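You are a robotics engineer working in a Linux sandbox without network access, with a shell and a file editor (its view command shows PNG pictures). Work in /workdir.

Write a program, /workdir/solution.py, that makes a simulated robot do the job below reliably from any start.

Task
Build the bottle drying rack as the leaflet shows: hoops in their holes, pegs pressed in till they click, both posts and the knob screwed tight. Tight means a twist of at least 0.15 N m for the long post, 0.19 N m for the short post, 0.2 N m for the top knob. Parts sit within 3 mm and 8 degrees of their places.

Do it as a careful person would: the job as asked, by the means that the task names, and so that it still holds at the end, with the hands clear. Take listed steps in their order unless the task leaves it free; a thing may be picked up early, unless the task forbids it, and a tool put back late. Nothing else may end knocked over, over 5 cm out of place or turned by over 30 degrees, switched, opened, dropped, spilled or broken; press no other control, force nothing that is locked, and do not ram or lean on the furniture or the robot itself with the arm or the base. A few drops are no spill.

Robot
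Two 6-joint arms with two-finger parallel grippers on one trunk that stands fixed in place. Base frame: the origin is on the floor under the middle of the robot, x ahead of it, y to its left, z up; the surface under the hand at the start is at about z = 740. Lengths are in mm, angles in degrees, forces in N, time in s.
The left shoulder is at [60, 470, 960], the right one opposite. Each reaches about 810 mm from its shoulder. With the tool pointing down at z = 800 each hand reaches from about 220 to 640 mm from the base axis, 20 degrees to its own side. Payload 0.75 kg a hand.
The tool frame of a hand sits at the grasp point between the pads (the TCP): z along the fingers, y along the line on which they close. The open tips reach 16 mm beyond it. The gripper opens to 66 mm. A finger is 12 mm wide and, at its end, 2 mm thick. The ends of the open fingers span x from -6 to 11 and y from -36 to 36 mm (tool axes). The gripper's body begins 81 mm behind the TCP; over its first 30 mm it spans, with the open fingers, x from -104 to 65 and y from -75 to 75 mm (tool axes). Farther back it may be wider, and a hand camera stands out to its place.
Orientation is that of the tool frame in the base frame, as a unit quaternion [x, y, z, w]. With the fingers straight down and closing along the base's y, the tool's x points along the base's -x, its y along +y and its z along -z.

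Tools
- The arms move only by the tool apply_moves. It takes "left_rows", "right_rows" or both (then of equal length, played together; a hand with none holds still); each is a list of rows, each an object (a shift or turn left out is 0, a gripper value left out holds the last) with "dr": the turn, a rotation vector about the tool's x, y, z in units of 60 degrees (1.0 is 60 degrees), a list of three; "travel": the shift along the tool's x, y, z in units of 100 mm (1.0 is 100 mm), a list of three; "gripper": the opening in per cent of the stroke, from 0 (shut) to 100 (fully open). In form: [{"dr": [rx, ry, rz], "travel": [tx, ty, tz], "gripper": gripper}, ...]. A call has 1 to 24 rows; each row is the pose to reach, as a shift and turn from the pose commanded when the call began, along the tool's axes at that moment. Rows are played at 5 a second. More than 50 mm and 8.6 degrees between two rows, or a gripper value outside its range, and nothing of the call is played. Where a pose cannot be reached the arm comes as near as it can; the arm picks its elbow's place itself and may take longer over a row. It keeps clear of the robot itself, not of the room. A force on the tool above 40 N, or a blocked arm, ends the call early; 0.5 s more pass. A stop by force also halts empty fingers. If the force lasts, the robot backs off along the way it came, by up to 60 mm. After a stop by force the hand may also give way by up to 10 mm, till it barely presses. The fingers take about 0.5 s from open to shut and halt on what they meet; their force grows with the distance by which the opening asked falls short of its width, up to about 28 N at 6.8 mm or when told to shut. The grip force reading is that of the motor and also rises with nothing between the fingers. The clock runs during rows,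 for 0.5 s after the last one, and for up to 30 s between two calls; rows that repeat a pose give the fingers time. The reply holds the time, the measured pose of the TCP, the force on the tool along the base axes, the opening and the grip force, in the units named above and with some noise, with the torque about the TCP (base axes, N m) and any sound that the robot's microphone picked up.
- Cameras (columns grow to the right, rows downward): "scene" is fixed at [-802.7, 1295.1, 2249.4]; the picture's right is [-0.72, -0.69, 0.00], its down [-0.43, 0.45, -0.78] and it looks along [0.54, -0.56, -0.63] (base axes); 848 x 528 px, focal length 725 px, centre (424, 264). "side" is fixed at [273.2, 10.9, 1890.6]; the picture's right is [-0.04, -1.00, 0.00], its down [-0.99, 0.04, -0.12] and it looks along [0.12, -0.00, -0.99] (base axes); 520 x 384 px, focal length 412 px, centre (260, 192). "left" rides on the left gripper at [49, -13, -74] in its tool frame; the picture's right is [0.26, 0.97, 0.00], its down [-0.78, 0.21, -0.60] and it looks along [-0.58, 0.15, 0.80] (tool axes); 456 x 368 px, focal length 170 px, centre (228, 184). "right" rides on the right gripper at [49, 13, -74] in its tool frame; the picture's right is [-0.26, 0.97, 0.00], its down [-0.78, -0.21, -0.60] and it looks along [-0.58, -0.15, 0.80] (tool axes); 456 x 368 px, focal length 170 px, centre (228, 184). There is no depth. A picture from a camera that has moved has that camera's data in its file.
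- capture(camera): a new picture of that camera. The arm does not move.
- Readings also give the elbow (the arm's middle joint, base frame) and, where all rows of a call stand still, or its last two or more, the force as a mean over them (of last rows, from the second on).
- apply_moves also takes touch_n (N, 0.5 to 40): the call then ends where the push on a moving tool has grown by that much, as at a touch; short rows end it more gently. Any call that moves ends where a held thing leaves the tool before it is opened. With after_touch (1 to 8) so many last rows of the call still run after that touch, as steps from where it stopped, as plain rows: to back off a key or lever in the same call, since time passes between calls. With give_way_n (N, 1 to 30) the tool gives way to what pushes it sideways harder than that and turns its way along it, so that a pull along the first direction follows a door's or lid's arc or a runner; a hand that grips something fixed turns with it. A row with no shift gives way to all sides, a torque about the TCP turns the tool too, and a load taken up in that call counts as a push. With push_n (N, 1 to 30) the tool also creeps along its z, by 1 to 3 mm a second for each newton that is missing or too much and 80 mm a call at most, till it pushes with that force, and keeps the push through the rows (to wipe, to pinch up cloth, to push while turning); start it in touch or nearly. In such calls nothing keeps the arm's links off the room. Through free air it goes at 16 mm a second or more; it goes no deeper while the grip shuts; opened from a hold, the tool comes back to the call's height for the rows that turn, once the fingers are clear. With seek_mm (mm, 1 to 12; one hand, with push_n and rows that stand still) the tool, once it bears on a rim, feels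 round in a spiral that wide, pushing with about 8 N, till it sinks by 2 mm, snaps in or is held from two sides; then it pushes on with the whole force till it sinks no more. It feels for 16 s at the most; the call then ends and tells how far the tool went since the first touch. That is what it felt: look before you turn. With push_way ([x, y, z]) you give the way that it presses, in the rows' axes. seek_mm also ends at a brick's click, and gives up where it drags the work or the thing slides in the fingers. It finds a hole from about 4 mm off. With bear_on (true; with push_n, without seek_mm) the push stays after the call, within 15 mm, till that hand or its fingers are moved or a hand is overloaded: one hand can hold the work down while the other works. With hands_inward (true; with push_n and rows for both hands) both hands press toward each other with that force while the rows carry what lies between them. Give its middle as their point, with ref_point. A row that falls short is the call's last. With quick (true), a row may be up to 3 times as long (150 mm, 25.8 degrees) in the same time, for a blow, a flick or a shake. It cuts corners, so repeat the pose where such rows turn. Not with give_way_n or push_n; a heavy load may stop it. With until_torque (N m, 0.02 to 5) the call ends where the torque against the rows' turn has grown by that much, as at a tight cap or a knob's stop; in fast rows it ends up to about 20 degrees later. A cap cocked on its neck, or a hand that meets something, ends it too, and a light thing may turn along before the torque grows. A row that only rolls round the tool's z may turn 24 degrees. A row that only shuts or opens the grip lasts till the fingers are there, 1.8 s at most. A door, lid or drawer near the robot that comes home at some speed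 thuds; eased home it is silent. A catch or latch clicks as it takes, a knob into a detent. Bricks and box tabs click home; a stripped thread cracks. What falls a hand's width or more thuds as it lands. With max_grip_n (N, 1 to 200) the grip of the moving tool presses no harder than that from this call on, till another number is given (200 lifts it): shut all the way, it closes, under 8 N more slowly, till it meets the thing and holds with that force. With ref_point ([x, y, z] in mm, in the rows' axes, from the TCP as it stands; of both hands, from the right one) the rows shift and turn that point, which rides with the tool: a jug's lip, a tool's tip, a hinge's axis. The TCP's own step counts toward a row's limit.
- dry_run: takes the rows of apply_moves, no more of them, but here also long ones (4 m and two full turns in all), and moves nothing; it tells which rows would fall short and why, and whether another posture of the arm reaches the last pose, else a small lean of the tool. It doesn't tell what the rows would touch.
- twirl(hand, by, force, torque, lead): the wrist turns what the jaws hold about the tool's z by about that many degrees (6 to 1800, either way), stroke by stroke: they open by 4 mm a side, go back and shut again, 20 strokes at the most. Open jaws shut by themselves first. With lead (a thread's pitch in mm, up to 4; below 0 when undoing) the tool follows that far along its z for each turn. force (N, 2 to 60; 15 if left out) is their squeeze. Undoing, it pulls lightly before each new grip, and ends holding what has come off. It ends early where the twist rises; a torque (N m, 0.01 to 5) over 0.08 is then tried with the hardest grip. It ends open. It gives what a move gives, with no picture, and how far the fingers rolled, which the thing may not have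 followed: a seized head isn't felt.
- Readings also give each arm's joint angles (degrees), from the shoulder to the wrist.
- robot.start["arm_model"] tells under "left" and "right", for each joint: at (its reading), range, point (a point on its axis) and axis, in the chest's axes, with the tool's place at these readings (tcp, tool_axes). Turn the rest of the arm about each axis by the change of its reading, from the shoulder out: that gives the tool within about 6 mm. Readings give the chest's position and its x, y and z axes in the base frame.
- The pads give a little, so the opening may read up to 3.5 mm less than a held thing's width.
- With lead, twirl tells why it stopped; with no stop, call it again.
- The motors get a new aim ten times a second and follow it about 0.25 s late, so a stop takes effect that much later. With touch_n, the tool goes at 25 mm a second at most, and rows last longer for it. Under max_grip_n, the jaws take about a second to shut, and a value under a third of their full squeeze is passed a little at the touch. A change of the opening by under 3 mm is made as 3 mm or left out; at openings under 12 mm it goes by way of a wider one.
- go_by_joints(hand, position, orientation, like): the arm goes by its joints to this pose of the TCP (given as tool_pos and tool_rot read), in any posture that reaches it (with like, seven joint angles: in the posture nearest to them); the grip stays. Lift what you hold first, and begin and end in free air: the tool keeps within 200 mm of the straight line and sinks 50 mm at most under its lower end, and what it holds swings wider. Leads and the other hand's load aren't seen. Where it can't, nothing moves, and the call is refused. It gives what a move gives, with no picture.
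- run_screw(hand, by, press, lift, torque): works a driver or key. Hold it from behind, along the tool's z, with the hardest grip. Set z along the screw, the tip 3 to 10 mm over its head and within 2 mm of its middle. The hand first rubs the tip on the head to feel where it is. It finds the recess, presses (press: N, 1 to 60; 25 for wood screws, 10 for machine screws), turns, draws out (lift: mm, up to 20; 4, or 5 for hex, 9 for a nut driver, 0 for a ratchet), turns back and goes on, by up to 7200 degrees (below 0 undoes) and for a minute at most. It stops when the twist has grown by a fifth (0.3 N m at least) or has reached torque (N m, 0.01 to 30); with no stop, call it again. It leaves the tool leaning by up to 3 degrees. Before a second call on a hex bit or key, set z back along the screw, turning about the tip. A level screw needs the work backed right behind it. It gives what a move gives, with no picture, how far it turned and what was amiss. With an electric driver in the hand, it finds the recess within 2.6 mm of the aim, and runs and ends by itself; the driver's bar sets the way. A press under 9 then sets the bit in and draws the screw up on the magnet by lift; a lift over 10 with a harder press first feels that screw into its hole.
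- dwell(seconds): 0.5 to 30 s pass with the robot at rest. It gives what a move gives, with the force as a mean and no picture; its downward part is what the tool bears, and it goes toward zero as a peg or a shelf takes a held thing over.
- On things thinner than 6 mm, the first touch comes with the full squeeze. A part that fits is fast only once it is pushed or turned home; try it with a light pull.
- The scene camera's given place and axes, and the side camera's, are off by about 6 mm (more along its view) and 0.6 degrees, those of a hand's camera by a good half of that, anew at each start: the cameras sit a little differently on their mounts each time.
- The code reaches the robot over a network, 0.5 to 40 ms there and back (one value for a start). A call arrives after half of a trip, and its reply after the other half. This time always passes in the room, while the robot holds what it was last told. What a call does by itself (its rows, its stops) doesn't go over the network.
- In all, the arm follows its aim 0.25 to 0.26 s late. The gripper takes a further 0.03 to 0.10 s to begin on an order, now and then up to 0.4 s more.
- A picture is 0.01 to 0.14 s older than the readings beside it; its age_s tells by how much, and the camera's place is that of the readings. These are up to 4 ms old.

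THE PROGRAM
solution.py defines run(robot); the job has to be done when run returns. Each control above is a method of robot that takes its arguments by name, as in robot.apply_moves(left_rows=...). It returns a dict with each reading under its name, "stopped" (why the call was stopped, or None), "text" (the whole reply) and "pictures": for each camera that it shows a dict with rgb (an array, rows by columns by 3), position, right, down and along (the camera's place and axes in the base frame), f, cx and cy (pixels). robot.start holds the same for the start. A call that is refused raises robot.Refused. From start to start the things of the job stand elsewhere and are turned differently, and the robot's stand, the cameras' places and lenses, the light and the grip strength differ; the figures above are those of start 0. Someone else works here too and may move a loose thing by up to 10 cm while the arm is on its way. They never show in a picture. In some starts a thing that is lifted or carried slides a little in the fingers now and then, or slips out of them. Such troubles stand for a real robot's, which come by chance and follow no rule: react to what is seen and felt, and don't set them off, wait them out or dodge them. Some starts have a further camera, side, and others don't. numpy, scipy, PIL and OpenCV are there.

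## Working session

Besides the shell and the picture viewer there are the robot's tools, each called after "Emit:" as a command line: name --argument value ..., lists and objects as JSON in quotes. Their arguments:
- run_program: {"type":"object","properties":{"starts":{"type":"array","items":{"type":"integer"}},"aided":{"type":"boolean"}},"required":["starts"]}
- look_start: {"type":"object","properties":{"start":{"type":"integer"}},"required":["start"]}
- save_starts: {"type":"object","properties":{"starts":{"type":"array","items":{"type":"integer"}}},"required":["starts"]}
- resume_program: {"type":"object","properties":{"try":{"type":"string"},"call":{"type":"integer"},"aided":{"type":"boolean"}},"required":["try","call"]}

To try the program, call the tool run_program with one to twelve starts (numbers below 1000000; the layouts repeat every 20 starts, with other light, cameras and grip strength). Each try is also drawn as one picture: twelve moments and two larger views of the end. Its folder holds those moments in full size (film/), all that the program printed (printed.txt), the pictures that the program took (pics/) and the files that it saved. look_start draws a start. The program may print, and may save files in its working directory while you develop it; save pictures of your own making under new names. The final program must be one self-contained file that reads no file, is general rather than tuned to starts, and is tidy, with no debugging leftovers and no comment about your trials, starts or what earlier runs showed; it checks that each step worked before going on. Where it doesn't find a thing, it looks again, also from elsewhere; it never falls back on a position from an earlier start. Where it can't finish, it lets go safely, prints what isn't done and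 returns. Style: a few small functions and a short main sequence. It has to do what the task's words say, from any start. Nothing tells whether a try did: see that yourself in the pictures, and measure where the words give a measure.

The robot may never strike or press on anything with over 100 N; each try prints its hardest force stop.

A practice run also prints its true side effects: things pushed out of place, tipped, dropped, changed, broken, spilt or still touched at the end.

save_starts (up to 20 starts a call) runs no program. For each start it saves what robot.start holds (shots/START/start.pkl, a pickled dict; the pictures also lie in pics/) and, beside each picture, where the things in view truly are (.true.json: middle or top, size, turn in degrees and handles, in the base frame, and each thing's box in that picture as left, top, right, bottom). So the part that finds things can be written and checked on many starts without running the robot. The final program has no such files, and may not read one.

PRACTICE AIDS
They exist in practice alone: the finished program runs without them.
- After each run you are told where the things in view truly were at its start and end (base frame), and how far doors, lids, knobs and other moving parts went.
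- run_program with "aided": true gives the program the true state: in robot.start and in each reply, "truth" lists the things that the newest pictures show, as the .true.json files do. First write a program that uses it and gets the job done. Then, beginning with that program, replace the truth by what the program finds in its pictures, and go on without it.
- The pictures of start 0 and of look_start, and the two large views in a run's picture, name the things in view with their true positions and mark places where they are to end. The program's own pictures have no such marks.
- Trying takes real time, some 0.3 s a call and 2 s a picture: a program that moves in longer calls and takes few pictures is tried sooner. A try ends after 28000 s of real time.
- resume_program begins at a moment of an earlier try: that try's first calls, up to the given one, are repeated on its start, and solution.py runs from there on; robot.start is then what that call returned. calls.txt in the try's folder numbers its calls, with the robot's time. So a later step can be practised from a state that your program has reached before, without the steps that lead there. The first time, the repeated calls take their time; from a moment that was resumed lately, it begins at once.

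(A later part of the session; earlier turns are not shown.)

```bash
cd /workdir && wc -l src/* && ls dev
```

```text
   93 src/10_geometry.py
  148 src/20_shapes.py
  212 src/30_vision.py
   67 src/35_search.py
  166 src/40_arm.py
   88 src/45_calibration.py
  158 src/50_world.py
  263 src/60_handling.py
   83 src/62_survey.py
  168 src/65_base.py
  236 src/70_steps.py
   83 src/80_main.py
 1765 total
armdata.pkl
build.py
cache
dims.py
ds.py
ed.py
g0.py
g1.py
g2.py
g3.py
g4.py
g5.py
g6.py
g7.py
g8.py
head0.py
hooks.py
k0.py
k1.py
k2.py
k3.py
k4.py
k5.py
lib.py
mk.py
mont.py
mounts.pkl
o1.py
o10.py
o11.py
o12.py
o13.py
o2.py
o3.py
o4.py
o5.py
o6.py
o7.py
o8.py
o9.py
off.py
p0.py
p1.py
p2.py
q.py
q1.py
q2.py
q3.py
q4.py
q5.py
rp.py
rs.py
s1.py
s2.py
s3.py
src_015
st.py
summ.py
sv.py
t.py
t0.py
t1.py
t2.py
t_a1.py
t_e1.py
t_e2.py
t_e3.py
t_e4.py
t_k1.py
t_m1.py
t_m2.py
t_servo.py
t_servo2.py
t_survey.py
top.py
v0.py
v1.py
v10.py
v11.py
v2.py
v3.py
v4.py
v5.py
v6.py
v7.py
v8.py
v9.py
```

```bash
cd /workdir && cat src/10_geometry* src/20_shapes* src/30_vision*
```

```text
"""Builds the bottle drying rack: hoops, pegs, then the tower of posts, crowns and knob.

Each arm first calibrates itself on the rack base. Things are found by their colours and
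measured by fitting the outlines of simple models to the hand cameras' pictures.
Lengths are in mm, angles in degrees, poses are 4 x 4 matrices.
"""
import copy
import functools
import itertools

import cv2
import numpy as np
from numpy.linalg import inv, norm
from scipy.optimize import least_squares
from scipy.spatial import ConvexHull, cKDTree
from scipy.spatial.transform import Rotation

TABLE = 740.0
UP = np.array([0.0, 0.0, 1.0])


class Trouble(Exception):
    """A step did not work out."""


class Moved(Trouble):
    """A thing is not where it was last seen."""

    def __init__(self, thing):
        super().__init__(f"the {thing} is not where it was seen")
        self.thing = thing


# ------------------------------------------------------------------ geometry

def shift(x=0.0, y=0.0, z=0.0):
    pose = np.eye(4)
    pose[:3, 3] = x, y, z
    return pose


def turn(x=0.0, y=0.0, z=0.0):
    pose = np.eye(4)
    pose[:3, :3] = cv2.Rodrigues(np.radians([x, y, z]))[0]
    return pose


def to_pose(six):
    return shift(*six[:3]) @ turn(*six[3:])


def to_six(pose):
    return np.r_[pose[:3, 3], Rotation.from_matrix(pose[:3, :3]).as_rotvec(degrees=True)]


def carry(pose, points):
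    return np.asarray(points, float) @ pose[:3, :3].T + pose[:3, 3]


def bearing(vector):
    return np.degrees(np.arctan2(vector[1], vector[0]))


def lean(pose):
    """The angle between a pose's z axis and the vertical."""
    return np.degrees(np.arccos(np.clip(pose[2, 2], -1, 1)))


def wrap(angle, period=360):
    return (angle + period / 2) % period - period / 2


def between(start, goal, share):
    """The pose a share of the way along the straight line from start to goal."""
    return start @ to_pose(share * to_six(inv(start) @ goal))


def line(start, goal, pace, angle=6.5):
    """Poses along the straight line to the goal, at most that many mm and degrees apart."""
    change = to_six(inv(start) @ goal)
    count = int(max(norm(change[:3]) / pace, norm(change[3:]) / angle)) + 1
    return [between(start, goal, (i + 1) / count) for i in range(count)]


def downward(heading, tilt=0.0, roll=0.0):
    """Fingers down, tipped by tilt toward the heading, then rolled about themselves."""
    return turn(z=heading) @ turn(y=180 - tilt) @ turn(z=roll)


def ramp(value, zero, one):
    return np.clip((value - zero) / (one - zero), 0, 1)


# ------------------------------------------------------------------ shapes
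# A shape is a list of convex pieces, each (corner points, colour).

FLAT = ("white", "slate", "paper")
PLAIN = ("grey", "steel")
FLOOR, RIM, SOCKET_TOP = 18.0, 22.4, 30.0
BASE_HALF = (180.0, 90.0)
HOOP_SLOTS = [(x, -47.0) for x in (60.0, 100.0, 140.0)]
PEG_SLOTS = {colour: [(x, y) for x in (-15.0, -80.0, -145.0)]
             for colour, y in (("orange", -45.0), ("green", 50.0))}
STUD = (105.0, 40.0)
PIN = 12.0
PEG_LENGTH = {"orange": 87.0, "green": 142.0}
POST_BODY = {"long post": 95.0, "short post": 55.0}
STUD_LENGTH = 24.0
HUB = 14.0
CROWN_ARM = {"yellow": (38.4, 52.6), "blue": (25.1, 38.5)}
MAT_HALF, INSERT_HALF = (126.5, 118.5), (108.5, 126.5)


def rod(start, end, radius, end_radius=None, sides=24):
    start, end = np.array(start, float), np.array(end, float)
    axis = (end - start) / norm(end - start)
    first = np.cross(axis, [1, 0, 0] if abs(axis[0]) < 0.9 else [0, 1, 0])
    first /= norm(first)
    angles = np.linspace(0, 2 * np.pi, sides, endpoint=False)
    ring = np.outer(np.cos(angles), first) + np.outer(np.sin(angles), np.cross(axis, first))
    return np.r_[start + radius * ring, end + (end_radius or radius) * ring]


def lathe(profile, at=(0.0, 0.0)):
    """The corner points of an upright round piece with these (height, radius) pairs."""
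    return np.concatenate([rod((*at, z), (*at, z + 1), radius)[:24] for z, radius in profile])


def block(x, y, z):
    return np.array(list(itertools.product(x, y, z)), float)


def tube(points, radius, colour):
    return [(rod(a, b, radius, sides=12), colour) for a, b in zip(points, points[1:])]


def base_shape():
    tray = np.r_[block((-180, 180), (-90, 90), (6, FLOOR)), block((-179, 179), (-89, 89), [RIM])]
    sockets = [((x, y + side), "teal") for x, y in HOOP_SLOTS for side in (-25, 25)]
    sockets += [(at, colour) for colour, slots in PEG_SLOTS.items() for at in slots]
    return [(tray, "white")] + [(lathe([(FLOOR, 8.8), (SOCKET_TOP, 8.8)], at), colour)
                                for at, colour in sockets]


def tray_shape(half_x, half_y):
    corners = itertools.product((12 - half_x, half_x - 12), (12 - half_y, half_y - 12))
    return [(np.concatenate([lathe([(2, 12), (9, 12)], at) for at in corners]), "slate")]


def hoop_shape():
    grip = np.r_[block((-5.5, 5.5), (-11, 11), (62, 73)), block((-4.5, 4.5), (-12, 12), (61, 74))]
    pieces = [(grip, "glossy teal")]
    for side in (-1, 1):
        bend = [(0, side * (13.5 + 11.5 * np.cos(a)), 57.5 + 11.5 * np.sin(a))
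                for a in np.radians([0, 30, 60, 90])]
        leg = [(0, side * 25, 0), (0, side * 25, PIN + 1), *bend, (0, side * 10, 69)]
        pieces += tube(leg, 3.3, "glossy teal")
    return pieces


def peg_shape(colour):
    dome = [(PEG_LENGTH[colour] - 6 + 6 * np.sin(a), 5.9 * np.cos(a)) for a in (0, .5, 1, 1.4)]
    return [(lathe([(PIN + 3, 6.15)] + dome), colour), (lathe([(PIN, 8.95), (PIN + 3, 8.95)]), colour),
            (lathe([(0, 2.6), (1.5, 3.9), (PIN, 3.9)]), colour)]


def post_shape(name):
    top = POST_BODY[name]
    return [(lathe([(0, 13), (top, 13)]), "grey"),
            (lathe([(top, 4.2), (top + STUD_LENGTH, 4.2)]), "steel")]


def crown_shape(colour):
    knee, tip = CROWN_ARM[colour]
    pieces = [(lathe([(0, 15.8), (HUB, 15.8)]), colour)]
    for angle in (45, 135, 225, 315):
        arm = carry(turn(z=angle), [(12, 0, 6), (knee, 0, 7), (tip, 0, 30)])
        pieces += tube(arm, 3.2, colour)
    return pieces


def knob_shape():
    return [(lathe([(0, 16), (26, 16), (32, 11)]), "glossy teal")]


def leaflet_shape():
    return [(np.r_[block((0, 3), (-210, 210), [3]), block((150, 153), (-210, 210), [310])], "paper")]


def skin(pieces, spacing):
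    """Points all over the surfaces of convex pieces."""
    found = []
    for points in pieces:
        count = int(norm(np.ptp(points, axis=0)) / spacing) + 1
        first, second = np.triu_indices(count + 1)
        weights = np.c_[first, second - first, count - second] / count
        found.append((weights @ points[ConvexHull(points, qhull_options="QJ").simplices]).reshape(-1, 3))
    found = np.concatenate(found)
    return found[np.unique(np.round(found / spacing) @ (1e6, 1e3, 1), return_index=True)[1]]


def finger_pieces(opening):
    """The wedges of the two fingers, then their roots, in the tool frame."""
    wedge = np.r_[block((8.1, -1.8), (0.1, 1.9), [15.9]), block([18.6], (6.6, 24.5), [-36]),
                  block([-20.1], (5.1, 16), [-36])]
    knuckle = np.r_[wedge[4:], block((27, -29), (7, 30), (-44, -60))]
    root = block((20, -29), (8, 30), (-58, -76))
    return [(piece + [0, opening / 2, 0]) * [1, side, 1]
            for piece in (wedge, knuckle, root) for side in (-1, 1)]


FINGER_SKIN = np.r_[skin(finger_pieces(0)[1:2], 3), skin(finger_pieces(0)[3::2], 8)]
BODY_SKIN = skin([block((-104, 65), (-75, 75), (-81, -111)), block((25, 78), (-38, 38), (-58, -81)),
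                  block((-45, 45), (-45, 45), (-111, -240))], 10)


def hand_skin(opening):
    finger = FINGER_SKIN + (0, opening / 2, 0)
    return np.r_[finger, finger * (1, -1, 1), BODY_SKIN]


class Thing:
    """Something on the table. Its pose is None until it is found."""

    def __init__(self, name, shape, pose=None):
        self.name, self.shape, self.pose = name, shape, pose
        self.seat = None     # its pose on the base, once it is in place
        self.carrier = self  # the base, once it is fast on it

    def skin(self):
        return np.concatenate([skin([points], 6 if colour in FLAT else 3) for points, colour in self.shape])

    @property
    def place(self):
        return self.pose[:3, 3]

    def __repr__(self):
        return self.name


# ------------------------------------------------------------------ vision

HUES = {"teal": (150, 198, .2, .45), "green": (70, 140, .2, .5), "orange": (8, 38, .3, .6),
        "yellow": (38, 62, .35, .65), "blue": (205, 240, .2, .35), "wood": (14, 52, .15, .3),
        "olive": (55, 160, .12, .25)}
CAMERA_PLAY = (.5, .5, .5, .15, .15, .15)
STEADY = (.2, .2, .2, .05, .05, .05)
ON_TABLE = (15, 15, .3, .1, .1, 8)
RESTING = (8, 8, 1.5, .3, .3, 8)


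class Picture:
    """A hand camera's picture, with the camera's pose and a mask of the hand's own fingers."""

    def __init__(self, data, arm):
        self.data, self.arm, self.joints, self.opening = data, arm, arm.joints, arm.opening
        self.rgb = np.asarray(data["rgb"], np.float32)
        self.hsv = cv2.cvtColor(self.rgb / 255, cv2.COLOR_RGB2HSV)
        self.f, self.centre = data["f"], np.array([data["cx"], data["cy"]]) - 0.5
        self.place()

    def place(self):
        """Takes the camera's pose and the fingers' mask from the arm's calibration."""
        self.pose, self.tints = self.arm.camera(self.joints), {}
        blind = np.zeros(self.rgb.shape[:2], np.uint8)
        for piece in finger_pieces(self.opening):
            seen = carry(inv(self.arm.mount), piece)
            cv2.fillConvexPoly(blind, cv2.convexHull(self.pixels(seen[seen[:, 2] > 5]).astype(np.int32)), 1)
        blind[-40:] = 1
        self.blind = cv2.dilate(blind, np.ones((3, 3))) > 0

    def pixels(self, points):
        """The pixels of points given in the camera's axes."""
        return points[..., :2] / np.maximum(points[..., 2:], 1) * self.f + self.centre

    def project(self, points):
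        return self.pixels(carry(inv(self.pose), points))

    def tint(self, colour):
        """How well each pixel goes with a colour, from 0 to 1."""
        if colour not in self.tints:
            self.tints[colour] = self.match(colour).astype(np.float32)
        return self.tints[colour]

    def match(self, colour):
        hue, strength, light = np.moveaxis(self.hsv, 2, 0)
        if colour in HUES:
            low, high, pale, rich = HUES[colour]
            return (ramp(hue, low - 6, low + 6) * ramp(hue, high + 6, high - 6)
                    * ramp(strength, pale, rich) * ramp(light, .06, .14)
                    * (ramp(self.blueness() - self.arm.cast, .2, .5) if colour == "blue" else 1))
        if colour == "glossy teal":  # its wall mirrors the table
            return np.maximum(self.tint("teal"), self.tint("olive") * ramp(strength, .6, .45))
        if colour == "white":
            return ramp(strength, .4, .2) * ramp(light, .25, .4)
        if colour == "paper":
            return ramp(strength, .36, .22)
        if colour == "black":
            return ramp(light, .45, .2)
        if colour == "slate":
            return ramp(self.blueness(), -.25, -.1) * ramp(strength, .6, .4)
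        blueness = self.blueness() - self.arm.cast
        return ramp(blueness, -.36, -.22) * ramp(blueness, -.02, -.07) * ramp(strength, .45, .3)

    def blueness(self):
        smooth = cv2.GaussianBlur(self.rgb, (0, 0), 0.7) + 2
        return np.log(smooth[..., 2] / smooth[..., 0])


def sample(image, places):
    places = places.astype(np.float32)
    return cv2.remap(image, places[..., 0], places[..., 1], cv2.INTER_LINEAR,
                     borderMode=cv2.BORDER_REPLICATE)


def paint(picture, scene):
    """Draws the scene's pieces from far to near. Returns the drawing and the pieces' hulls."""
    view = inv(picture.pose)
    pieces = [(carry(view @ thing.pose, points), colour, thing)
              for thing in scene for points, colour in thing.shape]
    pieces.sort(key=lambda piece: (piece[1] not in FLAT, -norm(piece[0].mean(0))))
    drawing, hulls = np.full(picture.blind.shape, -1, np.int32), []
    for points, colour, thing in pieces:
        points = points[points[:, 2] > 8]
        if len(points) > 2:
            pixels = picture.pixels(points)
            order = cv2.convexHull(pixels.astype(np.float32), returnPoints=False)[:, 0]
            cv2.fillConvexPoly(drawing, np.round(pixels[order] * 16).astype(np.int32),
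                               len(hulls), shift=4)
            hulls.append((points[order], pixels[order], colour, thing))
    drawing[picture.blind] = len(hulls)
    return drawing, hulls


def trace(points, pixels, size):
    """Evenly spaced points on a hull's outline that lie in the picture, with their normals."""
    sides = np.roll(pixels, -1, 0) - pixels
    lengths = norm(sides, axis=1) + 1e-9
    ends = np.cumsum(lengths)
    along = np.arange(1, ends[-1], 2.5 if ends[-1] < 500 else 5)
    side = np.searchsorted(ends, along)
    share = (1 - (ends[side] - along) / lengths[side])[:, None]
    places = pixels[side] + share * sides[side]
    start, end = points[side], np.roll(points, -1, 0)[side]
    share = share * start[:, 2:] / (share * start[:, 2:] + (1 - share) * end[:, 2:])
    normals = sides[side, ::-1] * [1, -1] / lengths[side, None]
    inside = ((places > 4) & (places < np.array(size[::-1]) - 5)).all(1)
    return (start + share * (end - start))[inside], places[inside], normals[inside]


def outline(picture, scene, wanted):
    """Where the wanted things' edges should show: {(thing, colour): (points, pixels, normals)}."""
    drawing, hulls = paint(picture, scene)
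    colours = np.array([hull[2] for hull in hulls] + ["hand", "room"])
    found = {}
    for index, (points, pixels, colour, thing) in enumerate(hulls):
        if thing.carrier in wanted:
            points, places, normals = trace(points, pixels, drawing.shape)
            inner, outer, beyond = (drawing[tuple(np.round(places + d * normals).astype(int).T[::-1])]
                                    for d in (-1, 1.5, 3))
            shows = ((inner == index) & (outer < index) & (beyond < len(hulls))
                     & (colours[outer] != colour) & (colours[beyond] != colour))
            if shows.any():
                found.setdefault((thing.carrier, colour), []).append(
                    np.c_[carry(picture.pose, points), places, normals][shows])
    return {key: np.split(np.concatenate(rows), [3, 5], axis=1) for key, rows in found.items()}


def find_edges(picture, colour, places, normals, reach):
    """How far along each normal the colour ends, and whether it clearly does."""
    steps = np.arange(-reach - 2, reach + 2.1, 0.5)
    lines = places[:, None] + steps[None, :, None] * normals[:, None]
    profile = sample(picture.rgb, lines)
    contrast = norm(profile[:, 2:-6] - profile[:, 6:-2], axis=2)
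    tint = sample(picture.tint(colour), lines)
    drop = tint[:, 1:-7] - tint[:, 7:-1]
    if colour in PLAIN:
        score = .4 * drop + .6 * ramp(contrast, 0, 35) + contrast / 600
    else:
        score = drop * (.5 + .5 * ramp(contrast, 0, 40)) + contrast / 1000
    rows = np.arange(len(places))
    best = np.argmax(score * (1 - 0.3 * (steps[4:-4] / reach) ** 2), axis=1)
    near = profile[rows[:, None], best[:, None] + np.arange(9)]
    slopes = np.einsum("nkc,nc->nk", near[:, :-1] - near[:, 1:], near[:, 1] - near[:, 7])
    slopes = np.maximum(slopes, 0) ** 2
    fine = slopes @ (np.arange(8) / 2 - 1.75) / (slopes.sum(1) + 1e-9)
    return steps[4:-4][best] + fine, score[rows, best] > 0.3


def edge_slopes(picture, points, normals, frame):
    """How the points move along their normals, in pixels, per mm and degree of the frame."""
    seen = carry(inv(picture.pose), points)
    depth = seen[:, 2:]
    slope = np.c_[normals, -(normals * seen[:, :2]).sum(1, keepdims=True) / depth] * picture.f / depth
    slope = slope @ picture.pose[:3, :3].T @ frame[:3, :3]
    return np.c_[slope, np.radians(np.cross(carry(inv(frame), points), slope))]


def fit(pictures, scene, loose, fixed=(), reaches=(8, 5, 3, 2, 2), play=CAMERA_PLAY):
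    """Moves the loose things and the cameras till the outlines lie on the pictures' edges.

    loose maps a thing to (frame, doubt): how far it may shift and turn in that frame.
    Returns for each loose or fixed thing the share of its outline that matches, and its length.
    """
    movers = {**loose, **{picture: (picture.pose, play) for picture in pictures}}
    column = {mover: slice(6 * i, 6 * i + 6) for i, mover in enumerate(movers)}
    starts = {mover: inv(frame) @ mover.pose for mover, (frame, _) in movers.items()}
    prior = np.concatenate([doubt for _, doubt in movers.values()]) ** -2.0
    moves = np.zeros(len(prior))
    for reach in reaches:
        rows, misses, tally = [np.zeros((0, len(moves)))], [[]], {t: {} for t in (*loose, *fixed)}
        for picture in pictures:
            for (thing, colour), (points, places, normals) in outline(picture, scene, tally).items():
                miss, clear = find_edges(picture, colour, places, normals, reach)
                leeway = np.maximum(1, picture.f / norm(points - picture.pose[:3, 3], axis=1))
                tally[thing].setdefault(colour, []).extend(clear & (abs(miss) < leeway))
                slopes = np.zeros((len(miss), len(moves)))
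                for mover, sign in ((picture, -1), (thing, 1)):
                    if mover in movers:
                        slopes[:, column[mover]] = sign * edge_slopes(picture, points, normals, movers[mover][0])
                rows.append(slopes[clear])
                misses.append(miss[clear])
        moves += robust_step(np.concatenate(rows), np.concatenate(misses), prior, moves, reach)
        for mover, (frame, _) in movers.items():
            mover.pose = frame @ to_pose(moves[column[mover]]) @ starts[mover]
        for thing in scene:
            if thing.carrier is not thing:
                thing.pose = thing.carrier.pose @ thing.seat
    return {thing: match_share(list(hits.values())) for thing, hits in tally.items()}


def match_share(groups):
    """The share of an outline that matches, small parts of it counting for more, and its length."""
    lengths = np.array([len(group) for group in groups])
    shares = np.array([np.mean(group) for group in groups])
    return float(shares @ lengths ** 0.5 / max(sum(lengths ** 0.5), 1)), int(lengths.sum())


def robust_step(slopes, misses, prior, moves, reach):
    step = np.zeros(len(moves))
    for scale in np.array([.6, .4, .25, .2]) * reach:
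        weights = 1 / (1 + ((misses - slopes @ step) / scale) ** 2) ** 2 / max(.7, reach / 4) ** 2
        step = np.linalg.solve(slopes.T @ (slopes * weights[:, None]) + np.diag(prior),
                               slopes.T @ (weights * misses) - prior * moves)
    return step


def about(thing, doubt):
    """A thing's doubt, taken about its origin along the room's axes."""
    return {thing: (shift(*thing.pose[:3, 3]), doubt)}
```

```bash
cd /workdir && cat src/35_search* src/40_arm* src/45_calibration*
```

```text
GRID = 3.0
ALIKE = {"grey": ["white"], "paper": ["white"], "glossy teal": ["teal", "green"]}


def probes(shape):
    """Points that should show the shape's colours, with their weights."""
    found = []
    for points, colour in shape:
        middle = (points.min(0) + points.max(0)) / 2
        if colour in FLAT:
            for spot in block(*[np.linspace(-1, 1, 4)] * 2, [0]):
                edge, rim = middle * (1, 1, 0) + spot * (points - middle).max(0), np.trunc(spot)
                found.append((edge - 10 * rim + (0, 0, middle[2]), colour, 0.5))
                found += [(edge + 10 * rim, "wood", 0.3)] * int(rim.any())
        elif colour != "steel":
            axis = np.linalg.svd(points - middle, full_matrices=False)[2][0]
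            count = int(((points - middle) @ axis).max() / 12)
            found += [(middle + axis * 10 * i, colour, 1.0) for i in range(-count, count + 1)]
    return found


def layer(views, colour, height, xs, ys, slack):
    """Seen from above: how well each place at that height has the colour, in all views."""
    places = np.stack(np.broadcast_arrays(xs[None], ys[:, None], height), axis=2)
    total, count = 0.02, 0.1
    for picture, free in views:
        seen = carry(inv(picture.pose), places)
        pixels = picture.pixels(seen)
        inside = (abs(pixels - picture.centre) < picture.centre).all(2) & (seen[..., 2] > 40)
        weight = inside * sample(free, pixels) * ramp(norm(seen, axis=2), 900, 300)
        total, count = total + weight * sample(picture.tint(colour), pixels), count + weight
    wide = 2 * int(slack / GRID) + 1
    view = (total / count).astype(np.float32)
    if colour in ("grey", "orange"):
        view = cv2.morphologyEx(view, cv2.MORPH_TOPHAT, np.ones((17, 17)))
    return cv2.GaussianBlur(cv2.dilate(view, np.ones((wide, wide))), (0, 0), 0.7 + slack / GRID / 2)


def search(pictures, shape, stance, yaws, area, known=(), slack=0.0, count=3):
    """The poses in the area (x, x, y, y) at which the shape's colours fit best, best first.

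    Where known things of a like colour cover the pictures, these do not count.
    """
    alike = {"paper", *(colour for _, colour in shape), *ALIKE.get(shape[0][1], ())}
    known = [Thing(t.name, [piece for piece in t.shape if piece[1] in alike], t.pose) for t in known]
    views = [(picture, np.float32(paint(picture, known)[0] < 0)) for picture in pictures]
    marks = [(carry(stance, point), colour, weight) for point, colour, weight in probes(shape)]
    border = int(max(norm(mark[0][:2]) for mark in marks) / GRID) + 2
    xs, ys = (np.arange(low - border * GRID, high + border * GRID, GRID) for low, high in (area[:2], area[2:]))
    rows, columns = len(ys) - 2 * border, len(xs) - 2 * border
    layers, scores = {}, np.zeros((len(yaws), rows, columns), np.float32)
    for point, colour, weight in marks:
        key = colour, 4 * round(point[2] / 4)
        if key not in layers:
            layers[key] = layer(views, *key, xs, ys, slack)
        for score, yaw in zip(scores, yaws):
            x, y = np.round(carry(turn(z=yaw), point)[:2] / GRID).astype(int) + border
            score += weight * layers[key][y:y + rows, x:x + columns]
    best, found = scores.max(0) / sum(mark[2] for mark in marks), []
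    for _ in range(count):
        y, x = np.unravel_index(best.argmax(), best.shape)
        pose = shift(xs[x + border], ys[y + border]) @ turn(z=yaws[scores[:, y, x].argmax()]) @ stance
        found.append((float(best[y, x]), pose))
        cv2.circle(best, (int(x), int(y)), 8, -1, -1)
    return found


# ------------------------------------------------------------------ arms

UPPER_ARM, FOREARM, HAND = 305.9, 300.0, 199.7
JOINT_RANGE = np.array([(-170, 170), (-88, 81), (24, 160), (-150, 150), (12, 122), (-170, 170)])
JOINT_FRICTION = np.array([0.36, 0.72, 0.47, 0.1, 0.12, 0.38])
JOINT_STIFFNESS = np.array([1.0, 4.3, 4.6, 1.0, 1.6, 0.3])  # N m for each degree
MOUNTS = {"left": (48.5, -13, -73.5, -31.15, -24.0, 72.42),
          "right": (48.5, 13, -73.5, -25.68, -33.35, 100.82)}
STAND = (192.0, 839.0)  # the front and the top of the robot's own stand
STROKE = 66.0
JAW_ROOM = 16.0


class Arm:
    """One arm. Poses given to it and read from it are true ones, once it is calibrated."""

    def __init__(self, robot, name):
        self.robot, self.name = robot, name
        self.side = 1 if name == "left" else -1
        self.shoulder = np.add(robot.start["chest position"], robot.start["arm_model"][name]["point"][1])
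        self.offsets = np.zeros(6)
        self.mount = to_pose(MOUNTS[name])
        self.cast = 0.0         # the camera's colour cast
        self.held = self.grasp = self.width = None
        self.snaps = 0          # the clicks that it has heard
        self.mishaps = []       # the postures in which the present step went wrong
        self.home = shift(300, 440 * self.side, 1030) @ downward(0)
        self.read(robot.start)
        self.command = self.joints + self.sag(self.joints)

    def forward(self, joints):
        waist, shoulder, elbow, twist, pitch, roll = joints
        return (shift(*self.shoulder) @ turn(z=waist) @ turn(y=shoulder) @ shift(z=UPPER_ARM)
                @ turn(y=elbow) @ shift(z=FOREARM) @ turn(z=twist) @ turn(y=pitch)
                @ shift(z=HAND) @ turn(z=roll))

    def inverse(self, pose):
        wrist = pose[:3, 3] - HAND * pose[:3, 2] - self.shoulder
        bend = (wrist @ wrist - UPPER_ARM ** 2 - FOREARM ** 2) / (2 * UPPER_ARM * FOREARM)
        elbow = np.arccos(np.clip(bend, -1, 1))
        shoulder = (np.arctan2(norm(wrist[:2]), wrist[2])
                    - np.arctan2(FOREARM * np.sin(elbow), UPPER_ARM + FOREARM * np.cos(elbow)))
        arm = [bearing(wrist), np.degrees(shoulder), np.degrees(elbow)]
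        hand = (turn(z=arm[0]) @ turn(y=arm[1] + arm[2]))[:3, :3].T @ pose[:3, :3]
        return np.r_[arm, bearing(hand[:, 2]), lean(hand), bearing(hand[2] * [-1, 1, 0])]

    def posture(self, pose):
        """The joint readings at which the hand is truly in a pose."""
        return self.inverse(pose) - self.offsets

    def true_pose(self, joints):
        return self.forward(joints + self.offsets)

    @property
    def pose(self):
        return self.true_pose(self.joints)

    def camera(self, joints):
        return self.true_pose(joints) @ self.mount

    def reaches(self, pose, margin=0.0):
        joints = self.posture(pose)
        return bool(((joints > JOINT_RANGE[:, 0] + margin) & (joints < JOINT_RANGE[:, 1] - margin)).all()
                    and (carry(pose, BODY_SKIN[::8])[:, ::2] > STAND).any(1).all())

    def heading(self, point):
        return bearing(np.subtract(point[:2], self.shoulder[:2]))

    def read(self, reply):
        pose = shift(*reply[self.name + "_tool_pos"])
        pose[:3, :3] = Rotation.from_quat(reply[self.name + "_tool_rot"]).as_matrix()
        self.joints = self.inverse(pose)
        self.opening = reply[self.name + "_opening"]
        self.force = np.array(reply[self.name + "_contact_force"])
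        self.twist = reply[self.name + "_torque"][2]
        self.reply = reply
        self.snaps += "snap" in str(reply.get("heard"))

    def call(self, control, **arguments):
        try:
            self.read(getattr(self.robot, control)(**arguments))
        except self.robot.Refused as reason:
            raise Trouble(f"the {self.name} arm refused {control}: {reason}")
        return self.reply

    def move(self, steps, gripper=None, **limit):
        """Plays steps (shift and turn from the commanded pose). Returns whether the limit ended them."""
        rows = [{"travel": (step[:3] / 100).tolist(), "dr": (step[3:] / 60).tolist()} for step in steps]
        if gripper is not None:
            rows[0]["gripper"] = 100 * min(gripper / STROKE, 1)
        stopped = self.call("apply_moves", **{self.name + "_rows": rows}, **limit)["stopped"]
        self.command = self.inverse(self.forward(self.command) @ to_pose(steps[-1]))
        if stopped:
            self.command = self.joints + self.sag(self.joints)
            if not limit:
                raise Trouble(f"the {self.name} arm {stopped}")
        return bool(stopped)

    @staticmethod
    def sag(joints):
        """How far the command has to lead each joint to bear the arm's weight."""
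        upper, fore, hand = np.sin(np.radians(np.cumsum(joints[[1, 2, 4]])))
        return -np.array([0, 1.1 * upper + 0.5 * fore, 0.55 * fore + 0.2 * hand, 0, 0.4 * hand, 0])

    def lead(self):
        """The part of the command's lead that friction accounts for."""
        return np.clip(self.command - self.joints - self.sag(self.joints), -JOINT_FRICTION, JOINT_FRICTION)

    def play(self, poses, gripper=None, force=0.0):
        """Aims at the poses in turn, leading each joint by its sag, its friction and a push downward."""
        joints, lead = self.joints, self.lead()
        levers = [self.pose[2, 3] - self.true_pose(joints + step)[2, 3] for step in np.eye(6)]
        push = force * np.degrees(levers) / 1000 / JOINT_STIFFNESS
        aims = [self.forward(self.command)]
        for target in map(self.posture, poses):
            moving = abs(target - joints) > 0.06
            lead = np.where(moving, np.sign(target - joints) * JOINT_FRICTION, lead)
            joints = np.where(moving, target, joints)
            aims += line(aims[-1], self.forward(joints + self.sag(joints) + lead + push), 49, 8.4)
        for first in range(0, len(aims) - 1, 24):
            self.move([to_six(inv(aims[first]) @ aim) for aim in aims[first + 1:first + 25]], gripper)

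    def run(self, poses, gripper=None):
        """Goes through poses in free air and eases to a halt."""
        poses = [self.pose, *poses]
        poses[-1:] = [between(poses[-2], poses[-1], share) for share in (.65, .93, 1, 1)]
        self.play(poses[1:], gripper)
        self.command = self.joints + self.sag(self.joints) + self.lead()

    def glide(self, goal, pace=30.0, gripper=None):
        self.run(line(self.pose, goal, pace), gripper)

    def settle(self, goal, within=1.5):
        """Goes to a pose, and again while the TCP, or the foot of what it holds, is off it."""
        point = inv(self.grasp)[:, 3] if self.held else (0, 0, 0, 1)
        for _ in range(5):
            self.glide(goal, pace=6)
            if norm((self.pose - goal)[:3] @ point * (1, 1, 0.4)) < within:
                break

    def push(self, goal):
        """Aims slowly at a pose. What is in the way is pressed with about 1.3 N for each mm."""
        self.play(line(self.pose, goal, 2.5) + [goal])

    def press(self, over, force):
        """Presses straight down with a force, keeping right over or under a pose."""
        self.play([shift(z=self.pose[2, 3] - over[2, 3] - 1) @ over] * 3, force=force)

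    def relax(self):
        """Stops pressing."""
        self.play([self.pose] * 2)

    def roll(self, angle, pace=23.0, **limit):
        steps = np.linspace(0, [0, 0, 0, 0, 0, angle], int(abs(angle) / pace) + 2)[1:]
        return self.move(steps, **limit)

    def grip(self, opening):
        self.move(np.zeros((3, 6)), opening)

    def holds(self, width):
        return abs(self.opening + 1 - width) < 3

    def look(self):
        return Picture(self.robot.capture(camera=self.name)["pictures"][self.name], self)


# ------------------------------------------------------------------ calibration

def view_pose(arm, target, height, roll=0.0, tilt=0.0):
    """A pose that high over the target, from which the camera sees it clear of the fingers."""
    for tilt in np.arange(tilt, 50, 5):
        distance = height / np.cos(np.radians(tilt))
        pose = shift(*target) @ downward(arm.heading(target), tilt, roll) @ shift(distance / 12, 0, -distance)
        if arm.reaches(pose, margin=10):
            return pose
    raise Trouble(f"the {arm.name} arm cannot look at {np.round(target)}")


def sight_fingers(arm, pictures):
    """Finds the camera's place on the hand from the fingers, which all pictures share."""
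    blend = Picture({**pictures[0].data, "rgb": np.mean([picture.rgb for picture in pictures], axis=0)}, arm)
    blend.pose, blend.blind = arm.mount, np.zeros_like(blend.blind)
    pieces = [(piece, "black") for piece in finger_pieces(pictures[0].opening)]
    tips, roots = Thing("tips", pieces[:2], np.eye(4)), Thing("roots", pieces[2:], np.eye(4))
    quality = fit([blend], [tips, roots], {}, [tips], (16, 12, 8, 5, 3, 2, 2), (4, 4, 8, .5, .5, .5))
    if quality[tips][0] < 0.6:
        raise Trouble(f"the {arm.name} camera does not show the fingers")
    arm.mount = blend.pose
    return blend, np.concatenate([piece for piece, _ in tips.shape])


def sight_base(picture, base):
    """Finds the base in one picture and poses the camera to agree. Returns where it seems to be."""
    for _, pose in search([picture], base.shape, shift(z=TABLE), np.arange(0, 360, 4),
                          (250, 720, -300, 300), slack=6, count=2):
        seen, trial = Thing(base.name, base.shape, pose), copy.copy(picture)
        share, length = fit([trial], [seen], {}, [seen], (12, 10, 8, 5, 3, 2, 2), (20, 20, 20, 4, 4, 4))[seen]
        if share > 0.7 and length > 180:
            base.pose = pose if base.pose is None else base.pose
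            picture.pose = base.pose @ inv(pose) @ trial.pose
            return pose[:3, 3]
    return None


def gather_views(arm, base):
    """Pictures of the base from all sorts of postures."""
    views, target = [], None
    guesses = itertools.cycle([(450, 30), (520, 60), (400, -40), (500, -80)])
    postures = [(300, 0, 0), (210, 60, 0), (280, 100, 10), (200, 15, 30), (210, -50, 0), (280, -90, 0)]
    for height, roll, tilt in postures * 2:
        if target is None:
            height, (x, y) = 300, next(guesses) * np.array([1, arm.side])
        else:
            x, y = min(target[0], 520), target[1]
        arm.glide(view_pose(arm, (x, y, TABLE), height, -arm.side * roll, tilt))
        picture = arm.look()
        seen = sight_base(picture, base)
        if seen is not None:
            views.append(picture)
            target = seen
        if len(views) == len(postures):
            break
    if len(views) < 4:
        raise Trouble(f"the {arm.name} camera does not find the rack base")
    return views


def solve_offsets(views, fingers, scene):
    """Fits the joints' offsets and the cameras' mounts to views that agree with the scene."""
    marks = np.array([carry(thing.pose, points.mean(0)) for thing in scene for points, _ in thing.shape])
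    sightings = []
    for view in views:
        seen = carry(inv(view.pose), marks)
        near = (abs(view.pixels(seen) - view.centre) < view.centre).all(1) & (norm(seen, axis=1) < 650)
        sightings.append((view, marks[near], view.pixels(seen[near])))

    def misses(guess):
        move = shift(*guess[:2]) @ turn(z=guess[2])
        found = [guess[:3] / 100]
        for (arm, (blend, tips)), own in zip(fingers.items(), guess[3:].reshape(-1, 12)):
            arm.offsets, arm.mount = own[:6], blend.pose @ to_pose(own[6:])
            found += [own / np.repeat([3, 3, 3, 0.6], 3),
                      blend.pixels(carry(inv(arm.mount), tips)) - blend.project(tips)]
        for view, points, pixels in sightings:
            found.append(view.pixels(carry(inv(view.arm.camera(view.joints)) @ move, points)) - pixels)
        return np.concatenate([part.ravel() for part in found])

    best = least_squares(misses, np.zeros(3 + 12 * len(fingers)), loss="soft_l1", f_scale=0.7).x
    quality = np.median(abs(misses(best)))
    for thing in scene:
        thing.pose = shift(*best[:2]) @ turn(z=best[2]) @ thing.pose
    return quality
```

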